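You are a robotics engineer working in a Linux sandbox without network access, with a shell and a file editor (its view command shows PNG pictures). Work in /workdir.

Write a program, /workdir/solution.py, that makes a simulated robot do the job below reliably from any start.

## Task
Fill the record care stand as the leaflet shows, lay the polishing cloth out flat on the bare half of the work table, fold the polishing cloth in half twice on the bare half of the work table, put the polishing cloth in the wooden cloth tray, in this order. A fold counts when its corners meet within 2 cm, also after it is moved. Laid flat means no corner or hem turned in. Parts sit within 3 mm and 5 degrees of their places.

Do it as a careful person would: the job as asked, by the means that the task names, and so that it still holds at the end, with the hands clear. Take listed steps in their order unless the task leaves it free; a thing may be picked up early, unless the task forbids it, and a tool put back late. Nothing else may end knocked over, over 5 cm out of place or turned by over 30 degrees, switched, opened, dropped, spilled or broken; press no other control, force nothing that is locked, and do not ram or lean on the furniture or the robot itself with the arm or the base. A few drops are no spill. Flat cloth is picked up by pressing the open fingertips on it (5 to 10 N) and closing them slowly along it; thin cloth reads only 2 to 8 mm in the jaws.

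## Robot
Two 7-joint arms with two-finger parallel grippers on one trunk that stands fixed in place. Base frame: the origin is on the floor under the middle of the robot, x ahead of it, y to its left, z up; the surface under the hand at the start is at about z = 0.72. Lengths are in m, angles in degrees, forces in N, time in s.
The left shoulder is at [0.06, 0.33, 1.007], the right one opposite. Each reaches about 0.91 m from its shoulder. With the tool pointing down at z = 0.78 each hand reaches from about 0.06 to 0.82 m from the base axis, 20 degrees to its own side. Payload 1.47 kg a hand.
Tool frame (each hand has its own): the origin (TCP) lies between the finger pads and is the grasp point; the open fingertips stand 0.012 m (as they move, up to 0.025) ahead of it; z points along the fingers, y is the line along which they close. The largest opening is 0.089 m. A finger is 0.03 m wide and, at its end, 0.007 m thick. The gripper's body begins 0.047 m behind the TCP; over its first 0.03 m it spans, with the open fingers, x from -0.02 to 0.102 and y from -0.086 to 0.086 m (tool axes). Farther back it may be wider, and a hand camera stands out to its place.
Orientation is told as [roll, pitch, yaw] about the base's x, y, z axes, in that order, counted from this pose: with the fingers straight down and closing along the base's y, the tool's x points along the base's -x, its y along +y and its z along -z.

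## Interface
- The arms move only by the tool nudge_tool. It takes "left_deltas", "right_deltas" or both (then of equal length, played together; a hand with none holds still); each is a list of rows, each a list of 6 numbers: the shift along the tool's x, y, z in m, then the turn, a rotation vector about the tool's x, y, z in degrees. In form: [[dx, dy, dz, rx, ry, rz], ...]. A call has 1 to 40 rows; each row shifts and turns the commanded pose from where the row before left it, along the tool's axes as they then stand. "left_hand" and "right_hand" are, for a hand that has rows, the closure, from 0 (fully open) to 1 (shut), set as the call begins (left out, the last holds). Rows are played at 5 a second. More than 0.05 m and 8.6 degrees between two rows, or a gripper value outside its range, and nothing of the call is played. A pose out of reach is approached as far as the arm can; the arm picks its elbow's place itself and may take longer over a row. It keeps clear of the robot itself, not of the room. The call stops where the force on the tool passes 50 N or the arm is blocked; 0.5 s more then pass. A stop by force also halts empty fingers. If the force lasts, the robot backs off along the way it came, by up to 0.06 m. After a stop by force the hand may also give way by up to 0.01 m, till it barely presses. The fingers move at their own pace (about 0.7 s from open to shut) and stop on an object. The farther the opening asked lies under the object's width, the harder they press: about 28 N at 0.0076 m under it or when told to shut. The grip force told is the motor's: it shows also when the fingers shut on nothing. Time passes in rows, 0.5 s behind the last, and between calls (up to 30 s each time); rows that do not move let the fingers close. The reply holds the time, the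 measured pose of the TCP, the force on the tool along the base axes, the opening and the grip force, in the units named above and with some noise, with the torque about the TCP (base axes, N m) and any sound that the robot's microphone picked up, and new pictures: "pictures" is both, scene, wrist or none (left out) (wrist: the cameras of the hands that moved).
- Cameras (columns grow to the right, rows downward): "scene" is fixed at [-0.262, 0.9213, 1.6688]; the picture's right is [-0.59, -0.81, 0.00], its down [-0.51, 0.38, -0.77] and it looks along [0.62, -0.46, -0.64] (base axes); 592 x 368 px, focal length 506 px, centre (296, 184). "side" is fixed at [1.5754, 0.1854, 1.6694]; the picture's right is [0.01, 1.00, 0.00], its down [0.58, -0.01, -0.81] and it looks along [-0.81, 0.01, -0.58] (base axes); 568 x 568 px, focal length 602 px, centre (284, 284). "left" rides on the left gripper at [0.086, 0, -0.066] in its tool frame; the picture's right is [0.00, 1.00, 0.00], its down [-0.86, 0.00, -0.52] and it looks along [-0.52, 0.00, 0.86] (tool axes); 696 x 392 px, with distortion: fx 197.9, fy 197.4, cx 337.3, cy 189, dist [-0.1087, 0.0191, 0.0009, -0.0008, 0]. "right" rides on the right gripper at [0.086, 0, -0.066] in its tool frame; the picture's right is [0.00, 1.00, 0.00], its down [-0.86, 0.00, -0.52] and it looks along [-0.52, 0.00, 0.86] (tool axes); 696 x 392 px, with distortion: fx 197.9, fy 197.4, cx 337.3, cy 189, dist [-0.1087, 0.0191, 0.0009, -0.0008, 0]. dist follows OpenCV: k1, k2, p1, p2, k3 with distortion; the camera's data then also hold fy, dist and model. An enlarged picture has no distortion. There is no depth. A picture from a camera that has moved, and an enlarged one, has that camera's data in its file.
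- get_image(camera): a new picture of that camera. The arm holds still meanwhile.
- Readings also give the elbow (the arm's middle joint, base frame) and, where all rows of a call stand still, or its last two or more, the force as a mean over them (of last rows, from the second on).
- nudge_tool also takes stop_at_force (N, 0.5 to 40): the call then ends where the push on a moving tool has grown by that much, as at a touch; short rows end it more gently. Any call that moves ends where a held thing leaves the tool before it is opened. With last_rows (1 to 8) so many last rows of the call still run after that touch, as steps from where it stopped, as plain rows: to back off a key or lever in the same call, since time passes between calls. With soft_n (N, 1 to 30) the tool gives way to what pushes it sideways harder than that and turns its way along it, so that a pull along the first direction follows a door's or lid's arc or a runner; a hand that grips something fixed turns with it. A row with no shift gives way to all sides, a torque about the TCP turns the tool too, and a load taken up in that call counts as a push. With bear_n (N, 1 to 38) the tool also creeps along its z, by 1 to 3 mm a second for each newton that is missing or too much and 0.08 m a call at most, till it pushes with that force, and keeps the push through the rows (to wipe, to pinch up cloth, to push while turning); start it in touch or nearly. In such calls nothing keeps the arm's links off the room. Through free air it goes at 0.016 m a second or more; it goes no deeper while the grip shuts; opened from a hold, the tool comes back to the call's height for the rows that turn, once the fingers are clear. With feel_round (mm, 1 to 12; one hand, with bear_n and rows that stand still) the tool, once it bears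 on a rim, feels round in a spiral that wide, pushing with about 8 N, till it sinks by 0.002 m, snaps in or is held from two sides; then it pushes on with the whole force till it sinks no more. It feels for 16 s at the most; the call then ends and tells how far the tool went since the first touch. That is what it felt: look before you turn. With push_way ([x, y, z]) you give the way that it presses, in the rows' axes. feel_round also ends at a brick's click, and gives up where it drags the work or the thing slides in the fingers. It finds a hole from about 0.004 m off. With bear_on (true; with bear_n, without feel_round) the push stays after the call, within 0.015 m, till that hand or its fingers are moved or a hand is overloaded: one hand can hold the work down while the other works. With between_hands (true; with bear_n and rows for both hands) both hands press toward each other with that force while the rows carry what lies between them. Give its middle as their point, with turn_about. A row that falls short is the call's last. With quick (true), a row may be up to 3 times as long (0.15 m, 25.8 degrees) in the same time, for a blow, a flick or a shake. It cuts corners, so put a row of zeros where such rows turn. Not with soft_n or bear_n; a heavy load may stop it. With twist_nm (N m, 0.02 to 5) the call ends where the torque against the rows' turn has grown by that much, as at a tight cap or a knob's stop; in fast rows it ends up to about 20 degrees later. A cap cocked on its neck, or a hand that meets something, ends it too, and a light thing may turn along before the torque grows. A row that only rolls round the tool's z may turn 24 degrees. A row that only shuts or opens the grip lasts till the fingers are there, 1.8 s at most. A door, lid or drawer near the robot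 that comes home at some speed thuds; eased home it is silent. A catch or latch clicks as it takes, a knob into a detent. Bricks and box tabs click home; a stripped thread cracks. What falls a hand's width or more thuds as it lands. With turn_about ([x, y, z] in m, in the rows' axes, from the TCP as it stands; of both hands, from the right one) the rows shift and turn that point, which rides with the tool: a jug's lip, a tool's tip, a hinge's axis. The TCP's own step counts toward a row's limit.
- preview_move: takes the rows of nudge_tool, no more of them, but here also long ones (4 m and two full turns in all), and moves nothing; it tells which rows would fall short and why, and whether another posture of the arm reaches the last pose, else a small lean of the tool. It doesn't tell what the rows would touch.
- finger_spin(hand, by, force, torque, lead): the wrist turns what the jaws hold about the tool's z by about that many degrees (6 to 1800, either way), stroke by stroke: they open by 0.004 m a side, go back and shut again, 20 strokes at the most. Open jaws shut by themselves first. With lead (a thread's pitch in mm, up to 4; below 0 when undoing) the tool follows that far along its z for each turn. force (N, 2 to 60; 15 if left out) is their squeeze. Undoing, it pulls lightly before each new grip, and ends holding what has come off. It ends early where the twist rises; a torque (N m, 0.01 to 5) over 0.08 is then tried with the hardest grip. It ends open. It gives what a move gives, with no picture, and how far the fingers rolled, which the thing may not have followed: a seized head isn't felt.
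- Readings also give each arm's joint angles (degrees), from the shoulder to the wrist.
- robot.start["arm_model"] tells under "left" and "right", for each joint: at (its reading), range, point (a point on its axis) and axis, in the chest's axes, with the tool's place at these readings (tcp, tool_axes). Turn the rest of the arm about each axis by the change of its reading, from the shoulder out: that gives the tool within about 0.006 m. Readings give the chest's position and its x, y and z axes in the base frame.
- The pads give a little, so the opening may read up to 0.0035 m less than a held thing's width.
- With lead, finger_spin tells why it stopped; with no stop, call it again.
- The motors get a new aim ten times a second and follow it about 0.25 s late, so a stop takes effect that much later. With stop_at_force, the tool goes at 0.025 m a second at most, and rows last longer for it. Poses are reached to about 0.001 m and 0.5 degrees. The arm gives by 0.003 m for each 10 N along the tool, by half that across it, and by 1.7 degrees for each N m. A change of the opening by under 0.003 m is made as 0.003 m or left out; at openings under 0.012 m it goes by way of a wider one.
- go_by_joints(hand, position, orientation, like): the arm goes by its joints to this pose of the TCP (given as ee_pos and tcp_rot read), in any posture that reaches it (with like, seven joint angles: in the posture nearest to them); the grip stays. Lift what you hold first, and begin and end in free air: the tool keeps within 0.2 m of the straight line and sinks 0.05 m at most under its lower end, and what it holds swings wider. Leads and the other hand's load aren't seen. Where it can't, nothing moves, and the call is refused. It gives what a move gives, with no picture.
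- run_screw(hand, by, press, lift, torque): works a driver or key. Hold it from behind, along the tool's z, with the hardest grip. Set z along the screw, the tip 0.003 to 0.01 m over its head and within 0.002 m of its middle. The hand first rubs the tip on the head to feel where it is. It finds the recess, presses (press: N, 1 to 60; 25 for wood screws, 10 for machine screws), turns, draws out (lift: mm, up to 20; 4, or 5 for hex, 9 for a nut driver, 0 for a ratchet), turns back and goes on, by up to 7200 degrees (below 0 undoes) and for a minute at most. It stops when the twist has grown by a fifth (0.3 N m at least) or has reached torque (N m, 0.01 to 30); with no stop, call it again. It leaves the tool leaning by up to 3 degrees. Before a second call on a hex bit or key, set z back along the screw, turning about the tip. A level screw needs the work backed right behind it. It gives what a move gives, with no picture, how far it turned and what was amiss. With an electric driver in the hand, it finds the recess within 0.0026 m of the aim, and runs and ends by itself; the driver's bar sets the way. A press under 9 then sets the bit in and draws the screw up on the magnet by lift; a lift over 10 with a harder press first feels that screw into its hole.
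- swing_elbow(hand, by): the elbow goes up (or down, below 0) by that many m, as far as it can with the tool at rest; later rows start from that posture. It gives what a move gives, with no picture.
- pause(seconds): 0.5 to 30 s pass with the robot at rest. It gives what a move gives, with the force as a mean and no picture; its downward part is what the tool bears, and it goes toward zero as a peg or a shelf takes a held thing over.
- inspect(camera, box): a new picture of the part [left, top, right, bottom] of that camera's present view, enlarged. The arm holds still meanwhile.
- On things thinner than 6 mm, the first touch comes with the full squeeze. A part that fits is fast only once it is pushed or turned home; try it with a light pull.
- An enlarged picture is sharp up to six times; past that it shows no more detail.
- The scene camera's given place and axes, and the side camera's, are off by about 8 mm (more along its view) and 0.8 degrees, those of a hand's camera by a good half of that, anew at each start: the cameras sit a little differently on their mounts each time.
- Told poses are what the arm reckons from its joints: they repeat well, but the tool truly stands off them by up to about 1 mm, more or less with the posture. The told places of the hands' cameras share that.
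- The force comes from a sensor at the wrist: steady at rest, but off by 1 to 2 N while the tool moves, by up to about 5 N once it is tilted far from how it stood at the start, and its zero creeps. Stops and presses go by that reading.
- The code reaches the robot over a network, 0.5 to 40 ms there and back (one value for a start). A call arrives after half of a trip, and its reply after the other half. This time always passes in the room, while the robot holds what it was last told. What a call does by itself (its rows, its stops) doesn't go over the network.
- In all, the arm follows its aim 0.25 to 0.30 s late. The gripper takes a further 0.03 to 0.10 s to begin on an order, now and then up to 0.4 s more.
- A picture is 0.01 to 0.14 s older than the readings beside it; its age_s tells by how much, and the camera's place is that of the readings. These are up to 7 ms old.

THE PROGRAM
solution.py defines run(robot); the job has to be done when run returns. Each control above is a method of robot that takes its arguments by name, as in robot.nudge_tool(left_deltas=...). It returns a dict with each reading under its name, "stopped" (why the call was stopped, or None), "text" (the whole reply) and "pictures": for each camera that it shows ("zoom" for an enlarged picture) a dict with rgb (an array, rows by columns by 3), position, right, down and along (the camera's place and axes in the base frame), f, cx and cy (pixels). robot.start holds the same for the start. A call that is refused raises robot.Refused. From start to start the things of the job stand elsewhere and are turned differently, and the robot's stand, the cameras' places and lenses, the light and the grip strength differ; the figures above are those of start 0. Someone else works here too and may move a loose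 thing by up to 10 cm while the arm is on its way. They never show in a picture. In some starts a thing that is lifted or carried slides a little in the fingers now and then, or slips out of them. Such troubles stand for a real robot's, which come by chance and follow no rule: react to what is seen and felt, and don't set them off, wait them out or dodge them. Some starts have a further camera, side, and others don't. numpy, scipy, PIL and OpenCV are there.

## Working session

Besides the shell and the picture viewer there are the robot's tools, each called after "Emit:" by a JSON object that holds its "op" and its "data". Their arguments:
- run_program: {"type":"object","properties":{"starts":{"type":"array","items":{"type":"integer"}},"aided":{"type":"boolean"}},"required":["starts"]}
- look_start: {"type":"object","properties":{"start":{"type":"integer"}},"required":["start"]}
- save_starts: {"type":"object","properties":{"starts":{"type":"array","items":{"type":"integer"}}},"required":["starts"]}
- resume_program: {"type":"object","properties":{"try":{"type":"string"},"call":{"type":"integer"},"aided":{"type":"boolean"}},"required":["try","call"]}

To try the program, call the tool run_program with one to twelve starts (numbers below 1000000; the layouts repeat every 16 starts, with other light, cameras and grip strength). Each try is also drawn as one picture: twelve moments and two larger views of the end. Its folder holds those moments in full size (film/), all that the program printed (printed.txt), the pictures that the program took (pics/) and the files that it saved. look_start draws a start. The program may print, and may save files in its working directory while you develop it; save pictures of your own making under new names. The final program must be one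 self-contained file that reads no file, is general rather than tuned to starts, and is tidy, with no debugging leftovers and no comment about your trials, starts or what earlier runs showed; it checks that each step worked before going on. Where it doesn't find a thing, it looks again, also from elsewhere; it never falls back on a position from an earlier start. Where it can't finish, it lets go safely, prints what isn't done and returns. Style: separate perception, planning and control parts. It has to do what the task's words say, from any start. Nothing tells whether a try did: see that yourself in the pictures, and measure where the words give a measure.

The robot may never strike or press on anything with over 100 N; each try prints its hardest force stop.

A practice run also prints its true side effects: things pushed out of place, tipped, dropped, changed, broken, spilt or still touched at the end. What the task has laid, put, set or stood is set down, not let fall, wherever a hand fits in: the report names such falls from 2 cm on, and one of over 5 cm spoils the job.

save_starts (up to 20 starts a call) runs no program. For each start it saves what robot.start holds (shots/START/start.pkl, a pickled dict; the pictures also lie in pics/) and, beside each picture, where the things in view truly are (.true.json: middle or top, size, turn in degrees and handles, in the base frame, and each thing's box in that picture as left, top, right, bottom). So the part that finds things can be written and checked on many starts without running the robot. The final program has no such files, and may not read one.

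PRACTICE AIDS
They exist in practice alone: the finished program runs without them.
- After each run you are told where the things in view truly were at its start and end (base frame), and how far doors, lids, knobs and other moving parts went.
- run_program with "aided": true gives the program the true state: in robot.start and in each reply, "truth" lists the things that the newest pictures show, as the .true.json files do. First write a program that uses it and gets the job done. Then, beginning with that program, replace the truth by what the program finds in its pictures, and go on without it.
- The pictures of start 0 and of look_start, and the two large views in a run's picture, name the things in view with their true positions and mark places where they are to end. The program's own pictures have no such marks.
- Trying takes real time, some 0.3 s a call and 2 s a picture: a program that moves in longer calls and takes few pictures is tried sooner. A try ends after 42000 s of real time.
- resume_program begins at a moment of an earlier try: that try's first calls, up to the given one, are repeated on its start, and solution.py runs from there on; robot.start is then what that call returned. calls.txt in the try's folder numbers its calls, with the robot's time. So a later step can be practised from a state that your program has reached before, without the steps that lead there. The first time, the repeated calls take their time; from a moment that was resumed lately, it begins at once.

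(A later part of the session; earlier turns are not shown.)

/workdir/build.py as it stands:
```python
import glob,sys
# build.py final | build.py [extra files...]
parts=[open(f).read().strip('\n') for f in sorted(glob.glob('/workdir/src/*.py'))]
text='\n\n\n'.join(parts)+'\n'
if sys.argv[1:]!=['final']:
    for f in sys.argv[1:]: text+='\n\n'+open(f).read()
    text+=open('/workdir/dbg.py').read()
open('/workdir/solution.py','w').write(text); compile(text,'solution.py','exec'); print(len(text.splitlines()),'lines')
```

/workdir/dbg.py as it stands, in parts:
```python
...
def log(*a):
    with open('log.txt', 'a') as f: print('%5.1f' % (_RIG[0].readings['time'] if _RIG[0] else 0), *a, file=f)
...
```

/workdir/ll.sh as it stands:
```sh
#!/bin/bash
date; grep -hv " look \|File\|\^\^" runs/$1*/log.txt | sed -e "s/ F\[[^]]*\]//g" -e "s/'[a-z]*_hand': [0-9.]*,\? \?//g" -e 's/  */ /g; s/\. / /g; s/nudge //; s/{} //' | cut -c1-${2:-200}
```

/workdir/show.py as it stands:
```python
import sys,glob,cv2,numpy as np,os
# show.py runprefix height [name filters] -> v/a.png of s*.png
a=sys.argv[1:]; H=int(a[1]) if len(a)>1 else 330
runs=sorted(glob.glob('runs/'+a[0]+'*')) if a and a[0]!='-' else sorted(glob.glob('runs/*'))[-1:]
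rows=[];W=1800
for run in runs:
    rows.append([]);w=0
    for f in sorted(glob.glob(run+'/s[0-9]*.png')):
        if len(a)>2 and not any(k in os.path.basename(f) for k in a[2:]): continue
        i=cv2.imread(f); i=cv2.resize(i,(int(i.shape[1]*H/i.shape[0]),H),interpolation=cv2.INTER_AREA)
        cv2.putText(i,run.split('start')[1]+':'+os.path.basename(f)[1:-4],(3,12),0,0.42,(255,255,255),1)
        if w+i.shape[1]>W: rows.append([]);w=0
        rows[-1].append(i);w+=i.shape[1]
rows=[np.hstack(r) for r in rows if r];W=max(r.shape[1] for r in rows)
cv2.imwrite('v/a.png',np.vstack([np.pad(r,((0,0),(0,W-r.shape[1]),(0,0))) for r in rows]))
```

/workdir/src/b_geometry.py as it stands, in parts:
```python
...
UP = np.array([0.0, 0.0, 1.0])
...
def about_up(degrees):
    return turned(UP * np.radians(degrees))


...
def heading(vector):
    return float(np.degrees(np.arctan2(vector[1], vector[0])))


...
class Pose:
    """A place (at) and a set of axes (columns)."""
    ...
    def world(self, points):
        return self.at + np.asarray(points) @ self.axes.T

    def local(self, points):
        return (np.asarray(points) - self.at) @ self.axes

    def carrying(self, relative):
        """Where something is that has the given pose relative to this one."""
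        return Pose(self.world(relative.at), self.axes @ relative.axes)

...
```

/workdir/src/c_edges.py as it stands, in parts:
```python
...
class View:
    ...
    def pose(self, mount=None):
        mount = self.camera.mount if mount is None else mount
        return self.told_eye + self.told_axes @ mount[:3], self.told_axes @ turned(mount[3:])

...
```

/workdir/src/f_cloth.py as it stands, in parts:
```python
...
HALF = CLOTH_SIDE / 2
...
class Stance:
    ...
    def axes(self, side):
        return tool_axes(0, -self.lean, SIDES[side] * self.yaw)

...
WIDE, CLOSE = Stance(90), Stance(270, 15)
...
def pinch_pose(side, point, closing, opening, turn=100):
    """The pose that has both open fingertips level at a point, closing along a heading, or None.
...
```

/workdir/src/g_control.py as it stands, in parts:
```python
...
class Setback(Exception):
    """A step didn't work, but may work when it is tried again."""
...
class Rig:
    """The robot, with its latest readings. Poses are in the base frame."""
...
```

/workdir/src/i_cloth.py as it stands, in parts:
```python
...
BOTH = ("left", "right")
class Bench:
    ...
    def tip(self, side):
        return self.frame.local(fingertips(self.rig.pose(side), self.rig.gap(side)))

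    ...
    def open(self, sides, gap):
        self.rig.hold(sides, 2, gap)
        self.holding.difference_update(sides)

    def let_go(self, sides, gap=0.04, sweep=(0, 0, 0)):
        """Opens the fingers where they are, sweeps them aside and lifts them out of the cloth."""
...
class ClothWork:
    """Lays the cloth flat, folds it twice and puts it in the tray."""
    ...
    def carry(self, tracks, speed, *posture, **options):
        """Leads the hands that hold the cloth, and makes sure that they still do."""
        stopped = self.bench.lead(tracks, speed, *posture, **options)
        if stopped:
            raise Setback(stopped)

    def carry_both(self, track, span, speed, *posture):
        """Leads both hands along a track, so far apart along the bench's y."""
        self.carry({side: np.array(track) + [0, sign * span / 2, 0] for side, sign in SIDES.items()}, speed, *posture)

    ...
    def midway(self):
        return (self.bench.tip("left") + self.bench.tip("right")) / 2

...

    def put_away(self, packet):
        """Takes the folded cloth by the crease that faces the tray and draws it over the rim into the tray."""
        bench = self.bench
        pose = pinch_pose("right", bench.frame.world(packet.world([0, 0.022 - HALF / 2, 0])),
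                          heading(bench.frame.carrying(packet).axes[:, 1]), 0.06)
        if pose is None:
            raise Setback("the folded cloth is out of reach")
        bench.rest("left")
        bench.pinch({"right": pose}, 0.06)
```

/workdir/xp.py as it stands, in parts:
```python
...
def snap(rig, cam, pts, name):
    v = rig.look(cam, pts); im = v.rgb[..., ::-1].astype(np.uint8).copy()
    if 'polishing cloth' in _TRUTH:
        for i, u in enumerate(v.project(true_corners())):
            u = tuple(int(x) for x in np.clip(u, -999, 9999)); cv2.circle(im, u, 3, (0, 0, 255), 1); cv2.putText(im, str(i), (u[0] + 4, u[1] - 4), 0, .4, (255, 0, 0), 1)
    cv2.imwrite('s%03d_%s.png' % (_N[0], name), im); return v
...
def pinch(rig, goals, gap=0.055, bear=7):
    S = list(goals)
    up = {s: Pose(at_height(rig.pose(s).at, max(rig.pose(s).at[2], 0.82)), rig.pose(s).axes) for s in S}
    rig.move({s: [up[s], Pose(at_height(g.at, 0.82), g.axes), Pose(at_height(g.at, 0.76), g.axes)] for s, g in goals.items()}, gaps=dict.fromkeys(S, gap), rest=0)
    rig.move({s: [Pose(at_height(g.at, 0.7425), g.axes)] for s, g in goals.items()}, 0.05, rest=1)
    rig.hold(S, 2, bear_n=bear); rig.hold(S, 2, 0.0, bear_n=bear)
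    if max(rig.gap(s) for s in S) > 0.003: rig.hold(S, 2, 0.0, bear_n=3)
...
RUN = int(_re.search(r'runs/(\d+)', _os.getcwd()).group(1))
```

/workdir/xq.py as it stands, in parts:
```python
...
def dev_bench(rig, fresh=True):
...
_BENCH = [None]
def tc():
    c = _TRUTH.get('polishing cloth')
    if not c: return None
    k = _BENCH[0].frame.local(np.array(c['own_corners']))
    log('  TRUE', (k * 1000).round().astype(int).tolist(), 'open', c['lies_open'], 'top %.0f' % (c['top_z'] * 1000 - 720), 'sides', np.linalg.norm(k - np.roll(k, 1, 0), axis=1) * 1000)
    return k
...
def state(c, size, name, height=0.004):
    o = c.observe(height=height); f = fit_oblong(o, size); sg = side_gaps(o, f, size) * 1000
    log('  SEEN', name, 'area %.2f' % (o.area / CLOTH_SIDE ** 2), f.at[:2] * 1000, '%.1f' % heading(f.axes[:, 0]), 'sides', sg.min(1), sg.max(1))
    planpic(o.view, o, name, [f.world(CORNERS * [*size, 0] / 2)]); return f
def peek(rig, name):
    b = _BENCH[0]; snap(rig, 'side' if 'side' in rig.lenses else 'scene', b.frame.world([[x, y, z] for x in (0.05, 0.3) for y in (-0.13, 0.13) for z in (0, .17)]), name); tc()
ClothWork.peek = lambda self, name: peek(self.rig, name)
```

Emit:
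{"op": "resume_program", "data": {"try": "031_start8", "call": 79, "aided": true}}

```text
start 8: the program ran to its end; ended at 245 s after 26 calls; force stops 0; side effects: none; picture: runs/032_start8/film.png
truly, at the start (base frame, m): record wash bottle middle [0.53, 0.565, 0.8], turned -90.0 degrees; stylus fluid vial middle [0.45, 0.385, 0.78], turned -90.0 degrees; record weight middle [0.525, 0.48, 0.766], turned -90.0 degrees; single adaptor middle [0.448, 0.446, 0.754], turned -90.0 degrees; velvet record brush middle [0.447, 0.546, 0.763], turned -86.0 degrees; bubble level middle [0.52, 0.395, 0.757], turned -90.0 degrees; polishing cloth middle [0.554, 0.185, 0.742], its own corners [[0.574, 0.163, 0.721], [0.636, 0.118, 0.725], [0.55, 0.224, 0.721], [0.448, 0.206, 0.721]], 21% lying open; bare half of the work table top [0.65, 0.41, 0.72], turned -90.0 degrees; tray top [0.509, -0.18, 0.725], turned -92.0 degrees; wooden cloth tray middle [0.509, -0.18, 0.731], turned -92.0 degrees; cream care board middle [0.565, 0.48, 0.734], turned -90.0 degrees
truly, at the end (base frame, m): record wash bottle middle [0.53, 0.565, 0.8], turned -90.0 degrees; stylus fluid vial middle [0.45, 0.385, 0.78], turned -90.0 degrees; record weight middle [0.525, 0.48, 0.766], turned -90.0 degrees; single adaptor middle [0.448, 0.446, 0.754], turned -90.0 degrees; velvet record brush middle [0.447, 0.546, 0.763], turned -86.0 degrees; bubble level middle [0.52, 0.395, 0.757], turned -90.0 degrees; polishing cloth middle [0.508, 0.144, 0.724], its own corners [[0.591, 0.213, 0.721], [0.573, 0.154, 0.721], [0.584, 0.202, 0.721], [0.585, 0.209, 0.722]], 27% lying open; bare half of the work table top [0.65, 0.41, 0.72], turned -90.0 degrees; tray top [0.509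, -0.18, 0.725], turned -92.0 degrees; wooden cloth tray middle [0.509, -0.18, 0.731], turned -92.0 degrees
truly, parts that move: badge die slide slides from 0 (shut) to 100 (open) mm: 0 at the start, 0 to 0 on the way, 0 at the end; badge press plunger slides from 0 (shut) to 31 (open) mm: -0 at the start, -0 to -0 on the way, -0 at the end
```

```bash
cd /workdir && ./ll.sh 032; python show.py 032 420
```

```text
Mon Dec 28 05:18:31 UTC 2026
180.2 #1 2 r [ 359.9 -359.8 1050.2] [ 0.2 -0.2 -50 ] gap 18.3 g0 
181.2 #2 2 l [ 529.7 146.8 1079.5] [ 0.3 -3.4 -0.4] gap 0.0 g23 
181.2 SEEN fold1 area 0.49 [129.6 3.8] -0.8 sides [-1.9 -3.6 -1.9 -5.4] [13.2 2.8 2.5 -0.7]
181.2 TRUE [[203, -150, 1], [201, 164, 2], [207, 157, 1], [206, -147, 1]] open 0.49 top 24 sides [ 4.2 314 9.3 304 ]
184.2 #4 11 l [499.3 149 769.7] [ 0 -0.1 -1 ] gap 79.7 g0 
185.9 #5 6 l [499.6 150.4 738.8] [ 0 -0.1 -1 ] gap 79.7 g0 
186.9 #6 2 {'bear_n': 5} l [500 150.2 736.7] [ 0.1 -0.2 -1 ] gap 79.9 g1 
190.6 #7 16 {'bear_n': 5} l [546.3 145.7 737.1] [ 0.3 0.2 89.8] gap 80.4 g2 
192.0 #8 4 l [545.4 146.1 784.1] [ 0.4 0.2 89.9] gap 79.7 g0 
192.9 #9 2 r [ 360.2 -359.8 1050.3] [ -0.1 0.2 -50 ] gap 18.3 g0 
197.1 #10 18 l [ 529.9 146.4 1079.6] [ 0 -3.1 -0.1] gap 0.0 g20 
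197.1 SEEN turned area 0.48 [172.9 -1.1] -4.3 sides [-4.5 -2.2 -4.6 -1.9] [ 2.3 13.6 4.2 5.6]
197.1 TRUE [[334, 61, 1], [20, 79, 2], [27, 84, 1], [331, 65, 1]] open 0.48 top 24 sides [ 5 314.6 8.7 304.7]
197.1 > fold
205.8 #12 40 l [547.1 275.3 776.9] [ -0.1 -14.9 -94.7] gap 65.9 g0 r [539.2 15.8 777.3] [ 0.1 -14.8 85.6] gap 66.4 g0 
208.6 #13 11 l [548.3 200.2 746.5] [ 0.3 -15 -94.3] gap 65.9 g0 r [538.1 91 746.5] [ -0.3 -15.1 85.8] gap 66.4 g0 
209.5 #14 2 {'bear_n': 7} l [549.5 198.7 744.4] [ 0.3 -14.8 -94.3] gap 66.8 g2 r [539 92.2 743.8] [ -0.2 -15.2 85.8] gap 66.4 g1 
215.3 #15 2 {'bear_n': 7} l [550.9 199.5 749.7] [ 0.6 -14.9 -94.5] gap 3.2 g7 r [538.9 94 748.8] [ -0.5 -15.4 85.9] gap 4.1 g8 
215.3 TRUE [[308, 63, 1], [44, 71, 2], [60, 86, 1], [302, 66, 1]] open 0.39 top 34 sides [ 6.7 264.2 22 242.9]
219.1 #17 16 l [658.9 199.7 892.8] [ -0.3 -15.1 -90 ] gap 3.2 g7 r [660.2 90.6 891.5] [ -0.6 -15.4 89.6] gap 3.2 g6 
219.1 TRUE [[293, 77, 18], [256, 37, 1], [276, 71, 23], [294, 70, 27]] open 0.09 top 176 sides [11.4 57.1 45.2 18.5]
223.3 #19 18 l [450.2 198.7 750.7] [ 40.6 -11.4 -99.9] gap 3.2 g8 r [449.9 93.7 750.6] [-41 -11.4 99.8] gap 3.6 g6 
223.3 TRUE [[221, 83, 1], [215, 21, 1], [216, 71, 1], [216, 77, 2]] open 0.25 top 34 sides [ 7.9 62.3 50 6.1]
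224.5 #21 2 l [450.3 198.7 751.1] [ 40.7 -11.4 -99.9] gap 18.1 g0 r [450.4 93.7 750.6] [-41 -11.4 99.8] gap 17.2 g0 
227.1 #22 10 l [425.7 198.8 806.8] [ 10.4 -14.9 -92.8] gap 18.3 g0 r [425.6 94.6 806 ] [-10.2 -15 92.6] gap 17.6 g0 
229.0 #23 7 l [450.6 293.5 863.4] [ 0.3 -14.8 -90.1] gap 18.3 g0 r [449 -0 864.5] [ -0.1 -14.7 89.5] gap 17.6 g0 
236.4 #24 34 r [ 361 -360.3 1050 ] [ 0 0.1 -50 ] gap 17.6 g0 
244.9 #25 40 l [ 530.6 146.4 1078.9] [-0.2 -2.9 -0.4] gap 0.0 g20 
244.9 SEEN fold2 area 0.27 [134.2 0.1] -7.1 sides [ -3.3 -17 -17.4 -3.1] [-0.5 4.2 0.7 0.4]
244.9 TRUE [[221, 67, 1], [203, 8, 1], [214, 56, 1], [215, 63, 2]] open 0.27 top 19 sides [ 7.3 61.7 49.2 7.1]
244.9 done real 524
```

View /workdir/v/a.png

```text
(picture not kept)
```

```bash
cd /workdir
python - <<'E'
import cv2,numpy as np
a=cv2.imread('runs/032_start8/s016_pinched.png'); b=cv2.imread('runs/032_start8/s018_hang.png'); print(a.shape)
cv2.imwrite('v/a.png',np.hstack([cv2.resize(i,None,fx=900/i.shape[1],fy=900/i.shape[1],interpolation=cv2.INTER_CUBIC) for i in (a,b)]))
E
```

```text
(568, 568, 3)
```

View /workdir/v/a.png

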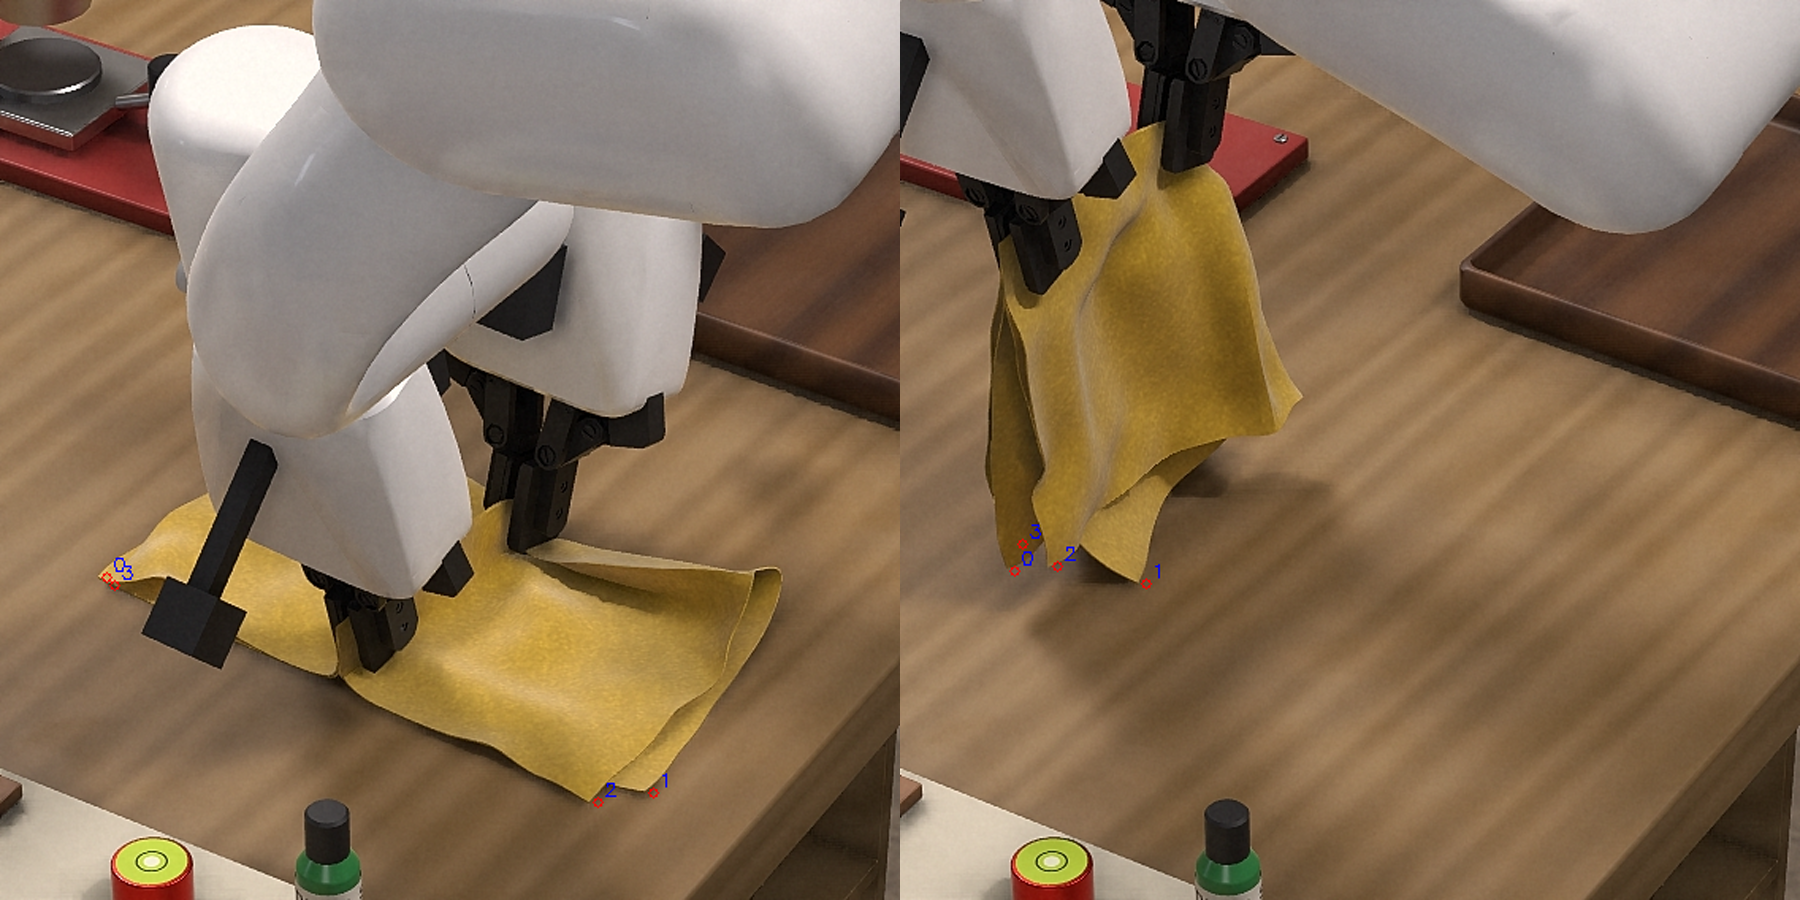

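```bash
cd /workdir && cat >> xq.py <<'E'
def jaws(rig, name, sides=BOTH):
    for s in sides: snap(rig, s, rig.pose(s).world([[x, y, z] for x in (0, 0.03) for y in (-0.05, 0.05) for z in (-0.015, 0.07)]), name + '_' + s)
    tc()
E
cat > e1.py <<'E'

def run(robot):
    rig = Rig(robot); b = dev_bench(rig, False)
    c = ClothWork(rig, b)
    jaws(rig, 'pinched')
    span = c.span()
    c.carry_both([c.midway() + UP * 0.03], span, 0.1, CLOSE); jaws(rig, 'up30')
    c.carry_both([c.midway() + UP * 0.05], span, 0.1, CLOSE); jaws(rig, 'up80')
    c.carry_both([c.midway() + UP * 0.09], span, 0.1, CLOSE); jaws(rig, 'up170')
E
python build.py xp.py xq.py e1.py
```

```text
1963 lines
```

Emit:
{"op": "resume_program", "data": {"try": "032_start8", "call": 94, "aided": true}}

```text
start 8: the program ran to its end; ended at 222 s after 11 calls; force stops 0; side effects: rc cloth is still touched; picture: runs/033_start8/film.png
truly, at the start (base frame, m): record wash bottle middle [0.53, 0.565, 0.8], turned -90.0 degrees; stylus fluid vial middle [0.45, 0.385, 0.78], turned -90.0 degrees; record weight middle [0.525, 0.48, 0.766], turned -90.0 degrees; single adaptor middle [0.448, 0.446, 0.754], turned -90.0 degrees; velvet record brush middle [0.447, 0.546, 0.763], turned -86.0 degrees; bubble level middle [0.52, 0.395, 0.757], turned -90.0 degrees; polishing cloth middle [0.554, 0.185, 0.742], its own corners [[0.574, 0.163, 0.721], [0.636, 0.118, 0.725], [0.55, 0.224, 0.721], [0.448, 0.206, 0.721]], 21% lying open; bare half of the work table top [0.65, 0.41, 0.72], turned -90.0 degrees; tray top [0.509, -0.18, 0.725], turned -92.0 degrees; wooden cloth tray middle [0.509, -0.18, 0.731], turned -92.0 degrees; cream care board middle [0.565, 0.48, 0.734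], turned -90.0 degrees
truly, at the end (base frame, m): record wash bottle middle [0.53, 0.565, 0.8], turned -90.0 degrees; stylus fluid vial middle [0.45, 0.385, 0.78], turned -90.0 degrees; record weight middle [0.525, 0.48, 0.766], turned -90.0 degrees; single adaptor middle [0.448, 0.446, 0.754], turned -90.0 degrees; velvet record brush middle [0.447, 0.546, 0.763], turned -86.0 degrees; bubble level middle [0.52, 0.395, 0.757], turned -90.0 degrees; polishing cloth middle [0.543, 0.147, 0.831], its own corners [[0.544, 0.222, 0.759], [0.523, 0.182, 0.732], [0.529, 0.215, 0.764], [0.547, 0.22, 0.769]], 9% lying open; bare half of the work table top [0.65, 0.41, 0.72], turned -90.0 degrees; tray top [0.509, -0.18, 0.725], turned -92.0 degrees; cream care board middle [0.565, 0.48, 0.734], turned -90.0 degrees; wooden cloth tray middle [0.509, -0.18, 0.731], turned -92.0 degrees; record care stand middle [0.65, 0.48, 0.76], turned -90.0 degrees; leaflet middle [0.884, 0.372, 0.853], turned -76.0 degrees; badge press plunger middle [0.92, -0.09, 0.857], slid to -0.0 (shut 0.0, open 0.031); badge die slide middle [0.909, -0.09, 0.742], slid to 0.0 (shut 0.0, open 0.1); pin badge middle [0.748, -0.259, 0.727], turned -97.0 degrees
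truly, parts that move: badge die slide slides from 0 (shut) to 100 (open) mm: 0 at the start, 0 to 0 on the way, 0 at the end; badge press plunger slides from 0 (shut) to 31 (open) mm: -0 at the start, -0 to -0 on the way, -0 at the end
```

```bash
cd /workdir && ./ll.sh 033; python show.py 033 250
```

```text
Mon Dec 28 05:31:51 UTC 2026
215.3 TRUE [[308, 63, 1], [44, 71, 2], [60, 86, 1], [302, 66, 1]] open 0.39 top 34 sides [ 6.7 264.2 22 242.9]
217.2 #3 6 l [542.9 200.2 774.6] [ -0.3 -15 -89.9] gap 3.2 g8 r [544.9 91.8 773.1] [ 0.2 -14.7 89.5] gap 3.2 g5 
217.2 TRUE [[289, 80, 1], [31, 47, 3], [58, 75, 1], [283, 82, 1]] open 0.39 top 58 sides [ 6.3 260 38.9 225.1]
219.2 #6 7 l [544.9 199.2 823.8] [ -0.3 -15 -89.9] gap 3.2 g7 r [543.1 92.2 823.5] [ 0 -15.1 89.8] gap 3.2 g6 
219.2 TRUE [[254, 81, 1], [64, 47, 3], [92, 75, 1], [249, 82, 1]] open 0.29 top 108 sides [ 5.1 192.9 39.6 157.1]
221.7 #9 9 l [543 198.6 913.7] [ 0 -15 -90.4] gap 3.2 g7 r [544.4 92.9 913.1] [ 0 -15.1 89.8] gap 3.2 g5 
221.7 TRUE [[174, 76, 39], [153, 36, 12], [160, 69, 44], [178, 74, 49]] open 0.09 top 198 sides [11 52.6 46.5 19.3]
221.7 done real 298
```

View /workdir/v/a.png

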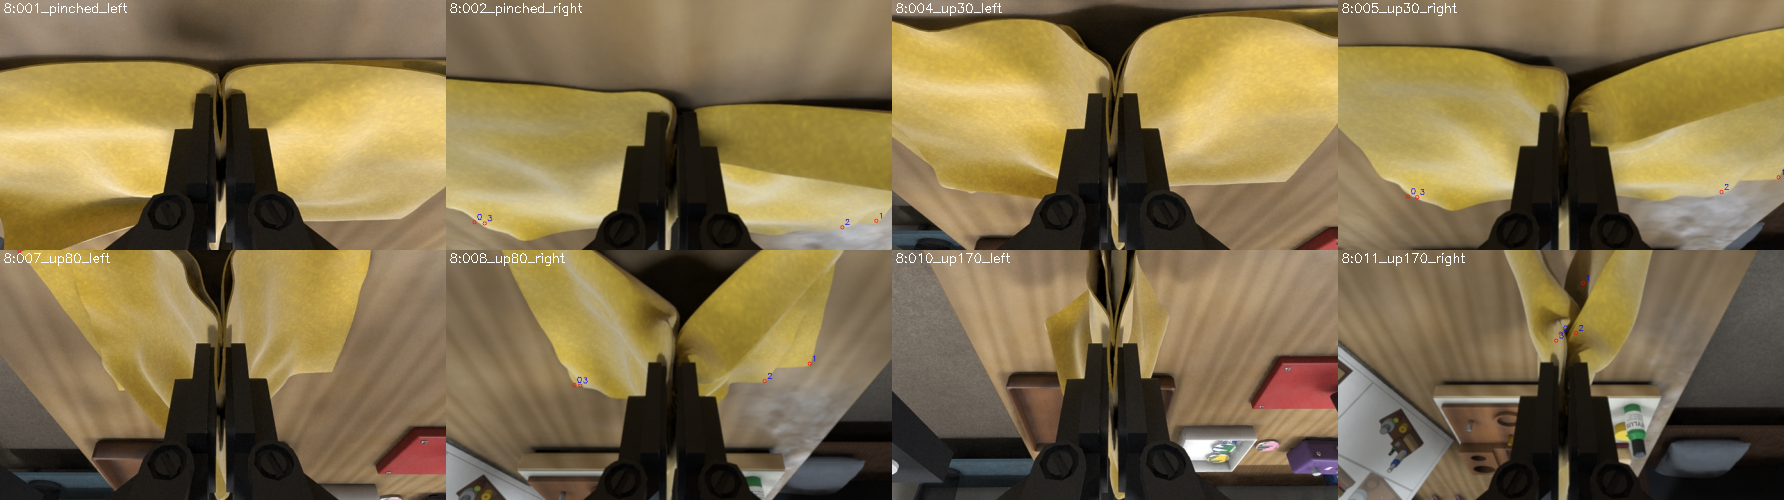

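```bash
cd /workdir && python - <<'E'
import cv2,numpy as np,glob
fs=['s001_pinched_left','s004_up30_left','s007_up80_left','s010_up170_left','s002_pinched_right']
ims=[cv2.imread('runs/033_start8/%s.png'%f) for f in fs]; print(ims[0].shape)
h,w=ims[0].shape[:2]
cv2.imwrite('v/a.png',np.hstack([cv2.resize(i[:int(h*.8),w//2-75:w//2+75],None,fx=2.3,fy=2.3,interpolation=cv2.INTER_CUBIC) for i in ims]))
E
```

```text
(390, 696, 3)
```

View /workdir/v/a.png

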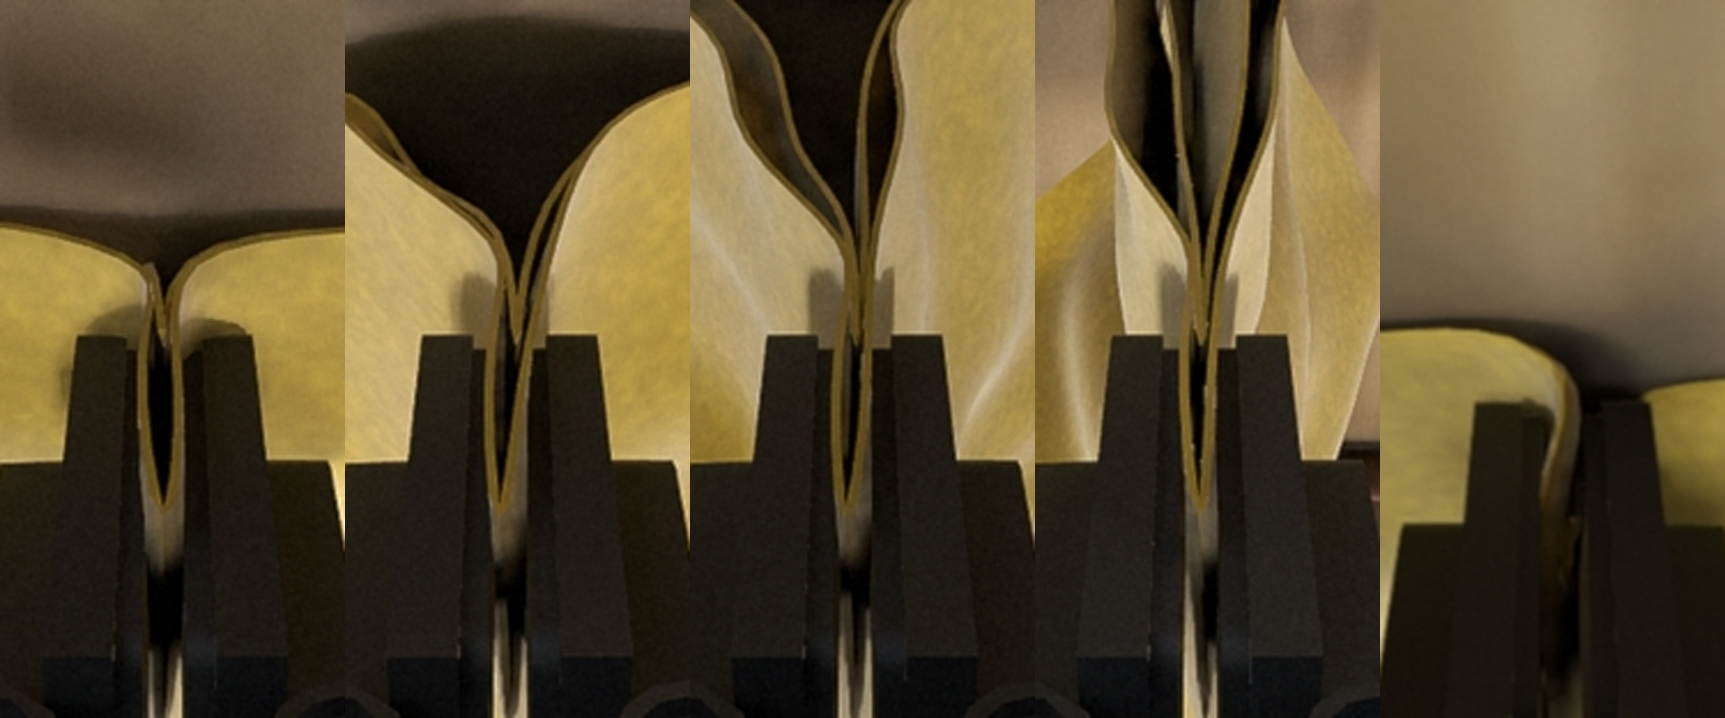

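```bash
cd /workdir
cat > e1.py <<'E'

def run(robot):
    rig = Rig(robot); b = dev_bench(rig, False)
    c = ClothWork(rig, b)
    opening, off = {34: (0.048, 0.0), 35: (0.08, 0.0), 36: (0.048, -0.006)}[RUN]
    strip = Pose([0.1296, 0.0038, 0], about_up(-0.8))
    pose = pinch_pose("left", b.frame.world(strip.world([0.012, off, 0])), heading(b.frame.carrying(strip).axes[:, 1]), opening, 20)
    b.pinch({"left": pose}, opening); jaws(rig, 'pinched', ['left'])
    c.carry({"left": [b.tip("left") + UP * 0.19]}, 0.14); jaws(rig, 'hang', ['left']); c.peek('hang')
    k = tc(); log('reach', np.linalg.norm(k - b.tip('left'), axis=1) * 1000, 'tip', b.tip('left') * 1000)
E
python build.py xp.py xq.py e1.py
```

```text
1964 lines
```

Emit:
{"op": "resume_program", "data": {"try": "031_start8", "call": 79, "aided": true}}

```text
start 8: the program ran to its end; ended at 193 s after 8 calls; force stops 0; side effects: rc cloth is still touched; picture: runs/034_start8/film.png
truly, at the start (base frame, m): record wash bottle middle [0.53, 0.565, 0.8], turned -90.0 degrees; stylus fluid vial middle [0.45, 0.385, 0.78], turned -90.0 degrees; record weight middle [0.525, 0.48, 0.766], turned -90.0 degrees; single adaptor middle [0.448, 0.446, 0.754], turned -90.0 degrees; velvet record brush middle [0.447, 0.546, 0.763], turned -86.0 degrees; bubble level middle [0.52, 0.395, 0.757], turned -90.0 degrees; polishing cloth middle [0.554, 0.185, 0.742], its own corners [[0.574, 0.163, 0.721], [0.636, 0.118, 0.725], [0.55, 0.224, 0.721], [0.448, 0.206, 0.721]], 21% lying open; bare half of the work table top [0.65, 0.41, 0.72], turned -90.0 degrees; tray top [0.509, -0.18, 0.725], turned -92.0 degrees; wooden cloth tray middle [0.509, -0.18, 0.731], turned -92.0 degrees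; cream care board middle [0.565, 0.48, 0.734], turned -90.0 degrees
truly, at the end (base frame, m): record wash bottle middle [0.53, 0.565, 0.8], turned -90.0 degrees; stylus fluid vial middle [0.45, 0.385, 0.78], turned -90.0 degrees; record weight middle [0.525, 0.48, 0.766], turned -90.0 degrees; single adaptor middle [0.448, 0.446, 0.754], turned -90.0 degrees; velvet record brush middle [0.447, 0.546, 0.763], turned -86.0 degrees; bubble level middle [0.52, 0.395, 0.757], turned -90.0 degrees; polishing cloth middle [0.497, 0.145, 0.807], its own corners [[0.492, 0.043, 0.721], [0.477, 0.242, 0.723], [0.567, 0.16, 0.764], [0.566, 0.13, 0.769]], 16% lying open; bare half of the work table top [0.65, 0.41, 0.72], turned -90.0 degrees; tray top [0.509, -0.18, 0.725], turned -92.0 degrees; cream care board middle [0.565, 0.48, 0.734], turned -90.0 degrees; wooden cloth tray middle [0.509, -0.18, 0.731], turned -92.0 degrees; record care stand middle [0.65, 0.48, 0.76], turned -90.0 degrees; leaflet middle [0.884, 0.372, 0.853], turned -76.0 degrees
```

Emit:
{"op": "resume_program", "data": {"try": "031_start8", "call": 79, "aided": true}}

```text
start 8: the program ran to its end; ended at 191 s after 8 calls; force stops 0; side effects: rc cloth is still touched; picture: runs/035_start8/film.png
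truly, at the start (base frame, m): record wash bottle middle [0.53, 0.565, 0.8], turned -90.0 degrees; stylus fluid vial middle [0.45, 0.385, 0.78], turned -90.0 degrees; record weight middle [0.525, 0.48, 0.766], turned -90.0 degrees; single adaptor middle [0.448, 0.446, 0.754], turned -90.0 degrees; velvet record brush middle [0.447, 0.546, 0.763], turned -86.0 degrees; bubble level middle [0.52, 0.395, 0.757], turned -90.0 degrees; polishing cloth middle [0.554, 0.185, 0.742], its own corners [[0.574, 0.163, 0.721], [0.636, 0.118, 0.725], [0.55, 0.224, 0.721], [0.448, 0.206, 0.721]], 21% lying open; bare half of the work table top [0.65, 0.41, 0.72], turned -90.0 degrees; tray top [0.509, -0.18, 0.725], turned -92.0 degrees; wooden cloth tray middle [0.509, -0.18, 0.731], turned -92.0 degrees; cream care board middle [0.565, 0.48, 0.734], turned -90.0 degrees
truly, at the end (base frame, m): record wash bottle middle [0.53, 0.565, 0.8], turned -90.0 degrees; stylus fluid vial middle [0.45, 0.385, 0.78], turned -90.0 degrees; record weight middle [0.525, 0.48, 0.766], turned -90.0 degrees; single adaptor middle [0.448, 0.446, 0.754], turned -90.0 degrees; velvet record brush middle [0.447, 0.546, 0.763], turned -86.0 degrees; bubble level middle [0.52, 0.395, 0.757], turned -90.0 degrees; polishing cloth middle [0.507, 0.148, 0.857], its own corners [[0.57, 0.13, 0.781], [0.569, 0.169, 0.781], [0.6, 0.179, 0.805], [0.57, 0.11, 0.793]], 8% lying open; bare half of the work table top [0.65, 0.41, 0.72], turned -90.0 degrees; tray top [0.509, -0.18, 0.725], turned -92.0 degrees; cream care board middle [0.565, 0.48, 0.734], turned -90.0 degrees; wooden cloth tray middle [0.509, -0.18, 0.731], turned -92.0 degrees; record care stand middle [0.65, 0.48, 0.76], turned -90.0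 degrees; leaflet middle [0.884, 0.372, 0.853], turned -76.0 degrees
```

```bash
cd /workdir && ./ll.sh 034; ./ll.sh 035; python show.py "03[45]" 330
```

```text
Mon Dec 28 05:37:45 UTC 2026
181.8 #1 10 l [512.4 151 777.6] [-0.1 -0.2 -0.9] gap 47.6 g0 
183.6 #2 6 l [512.1 150.8 746.3] [ 0.3 0 -1.4] gap 47.6 g0 
184.6 #3 2 {'bear_n': 7} l [512.8 149.8 744.5] [ 0.3 0 -1.4] gap 48.4 g1 
190.3 #4 2 {'bear_n': 7} l [513.4 149.5 746 ] [-0.1 -0.2 -1.3] gap 2.0 g7 
190.3 TRUE [[202, -146, 1], [196, 155, 3], [209, 137, 1], [205, -133, 2]] open 0.45 top 30 sides [ 13.4 301 22.3 270 ]
193.1 #6 11 l [513.3 149.3 932.5] [ 0.1 0.2 -1.2] gap 2.0 g7 
193.1 TRUE [[122, -104, 1], [107, 95, 3], [197, 15, 44], [196, -14, 49]] open 0.16 top 204 sides [125.3 199.6 127.8 29.4]
193.1 TRUE [[122, -104, 1], [107, 95, 3], [197, 14, 44], [196, -16, 49]] open 0.16 top 204 sides [123.9 199.6 128.5 30.4]
193.1 TRUE [[122, -104, 1], [107, 95, 3], [197, 14, 44], [196, -16, 49]] open 0.16 top 204 sides [123.9 199.6 128.5 30.4]
193.1 reach [216.2 210.1 154.2 150 ] tip [143 2.8 188.1]
193.1 done real 89
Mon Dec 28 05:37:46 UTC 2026
182.1 #1 11 l [512.4 151.6 770.2] [ 0.4 -0.2 -1 ] gap 79.7 g0 
183.8 #2 6 l [512.6 149.7 738.9] [-0.1 -0.1 -1 ] gap 79.7 g0 
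184.8 #3 2 {'bear_n': 7} l [512.9 149 736.9] [ 0.1 -0.2 -1 ] gap 80.4 g2 
187.9 #4 2 {'bear_n': 7} l [513.3 148.6 746.5] [-0.2 -0.2 -1.2] gap 4.1 g28 
187.9 TRUE [[201, -123, 1], [207, 124, 3], [216, 115, 2], [204, -119, 2]] open 0.38 top 38 sides [ 5.1 247.1 12.8 234.4]
190.7 #6 11 l [513.2 149.8 932.5] [-0.2 0.1 -1.1] gap 2.8 g28 
190.7 TRUE [[200, -16, 61], [200, 21, 61], [230, 31, 85], [198, -38, 73]] open 0.08 top 219 sides [25.1 37 39.7 77 ]
190.7 TRUE [[200, -16, 61], [199, 23, 61], [230, 32, 85], [200, -36, 73]] open 0.08 top 219 sides [23.3 39 40.2 75.3]
190.7 TRUE [[200, -16, 61], [199, 23, 61], [230, 32, 85], [200, -36, 73]] open 0.08 top 219 sides [23.3 39 40.2 75.3]
190.7 reach [140.6 140.1 137.7 134.3] tip [143 3.2 188 ]
190.7 done real 84
```

View /workdir/v/a.png

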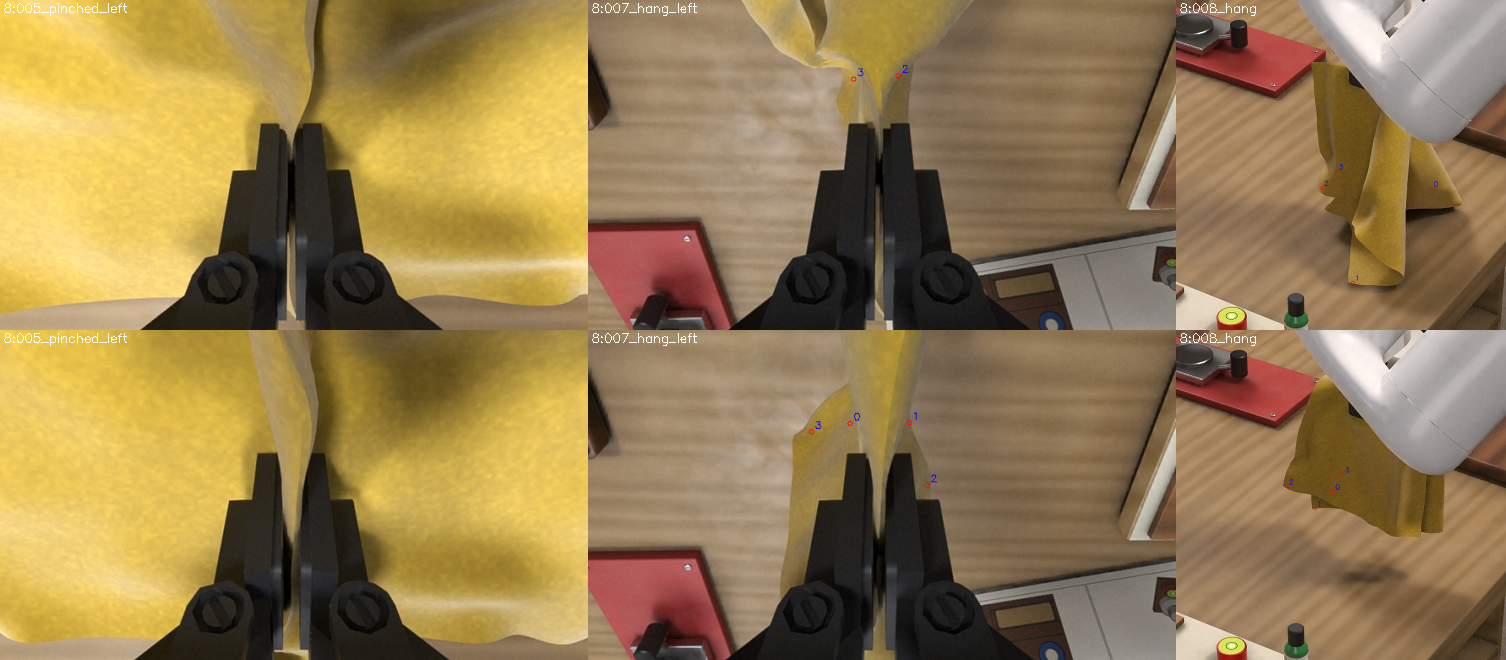

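```bash
cd /workdir
python - <<'E'
p='src/i_cloth.py'; s=open(p).read()
s=s.replace('''    def put_away(self''','''    def fold_again(self, strip):
        """Lifts the folded strip by its middle, and combs it over the table's edge as it lays it down."""
        bench = self.bench
        pose = pinch_pose("left", bench.frame.world(strip.world([0.012, 0, 0])), heading(bench.frame.carrying(strip).axes[:, 1]), 0.082, 20)
        if pose is None:
            raise Setback("the cloth's middle is out of reach")
        bench.pinch({"left": pose}, 0.082)
        self.carry({"left": [bench.tip("left") + UP * 0.17]}, 0.12)
        self.carry({"left": [[0.06, 0.04, 0.18]]}, 0.12, WIDE)
        self.peek('hang')
        self.carry({"left": [[-0.045, 0.04, 0.17], [-0.045, 0.04, 0.075], [0.0, 0.04, 0.035], [0.05, 0.04, 0.015], [0.15, 0.04, 0.008]]},
                   0.12, WIDE, [0, 0, 15, 35, 40])
        self.peek('laid')
        bench.let_go(["left"], 0.025, [0.045, 0, 0.0])

    def put_away(self''')
open(p,'w').write(s)
s=open('xq.py').read()
s=s.replace("for z in (0, .17)]), name); tc()","for z in (0, .17)]), name)\n    k = tc(); log('  MEET %.0f' % (1000 * np.linalg.norm(k[:, None] - k, axis=2).max()), 'reach', [np.linalg.norm(k - b.tip(s), axis=1) * 1000 for s in b.holding])")
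s=s.replace("CORNERS * [*size, 0] / 2)]); return f","CORNERS * [*size, 0] / 2)]); k = _BENCH[0].frame.local(np.array(_TRUTH['polishing cloth']['own_corners'])); log('  MEET %.0f' % (1000 * np.linalg.norm(k[:, None] - k, axis=2).max())); return f")
open('xq.py','w').write(s)
E
cat > e1.py <<'E'

def run(robot):
    rig = Rig(robot); b = dev_bench(rig, False)
    c = ClothWork(rig, b)
    off = {36: 0.0, 37: 0.005, 38: -0.005}[RUN]
    c.fold_again(Pose([0.1296, 0.0038 + off, 0], about_up(-0.8))); state(c, (HALF, HALF), 'fold2', 0.004)
E
python build.py xp.py xq.py e1.py
```

```text
1976 lines
```

Emit:
{"op": "resume_program", "data": {"try": "031_start8", "call": 79, "aided": true}}

```text
start 8: the program ran to its end; ended at 211 s after 14 calls; force stops 0; side effects: none; picture: runs/036_start8/film.png
truly, at the start (base frame, m): record wash bottle middle [0.53, 0.565, 0.8], turned -90.0 degrees; stylus fluid vial middle [0.45, 0.385, 0.78], turned -90.0 degrees; record weight middle [0.525, 0.48, 0.766], turned -90.0 degrees; single adaptor middle [0.448, 0.446, 0.754], turned -90.0 degrees; velvet record brush middle [0.447, 0.546, 0.763], turned -86.0 degrees; bubble level middle [0.52, 0.395, 0.757], turned -90.0 degrees; polishing cloth middle [0.554, 0.185, 0.742], its own corners [[0.574, 0.163, 0.721], [0.636, 0.118, 0.725], [0.55, 0.224, 0.721], [0.448, 0.206, 0.721]], 21% lying open; bare half of the work table top [0.65, 0.41, 0.72], turned -90.0 degrees; tray top [0.509, -0.18, 0.725], turned -92.0 degrees; wooden cloth tray middle [0.509, -0.18, 0.731], turned -92.0 degrees; cream care board middle [0.565, 0.48, 0.734], turned -90.0 degrees
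truly, at the end (base frame, m): record wash bottle middle [0.53, 0.565, 0.8], turned -90.0 degrees; stylus fluid vial middle [0.45, 0.385, 0.78], turned -90.0 degrees; record weight middle [0.525, 0.48, 0.766], turned -90.0 degrees; single adaptor middle [0.448, 0.446, 0.754], turned -90.0 degrees; velvet record brush middle [0.447, 0.546, 0.763], turned -86.0 degrees; bubble level middle [0.52, 0.395, 0.757], turned -90.0 degrees; polishing cloth middle [0.471, 0.173, 0.724], its own corners [[0.39, 0.231, 0.723], [0.382, 0.226, 0.724], [0.397, 0.251, 0.721], [0.389, 0.235, 0.721]], 26% lying open; bare half of the work table top [0.65, 0.41, 0.72], turned -90.0 degrees; tray top [0.509, -0.18, 0.725], turned -92.0 degrees; wooden cloth tray middle [0.509, -0.18, 0.731], turned -92.0 degrees
truly, parts that move: badge die slide slides from 0 (shut) to 100 (open) mm: 0 at the start, 0 to 0 on the way, 0 at the end
```

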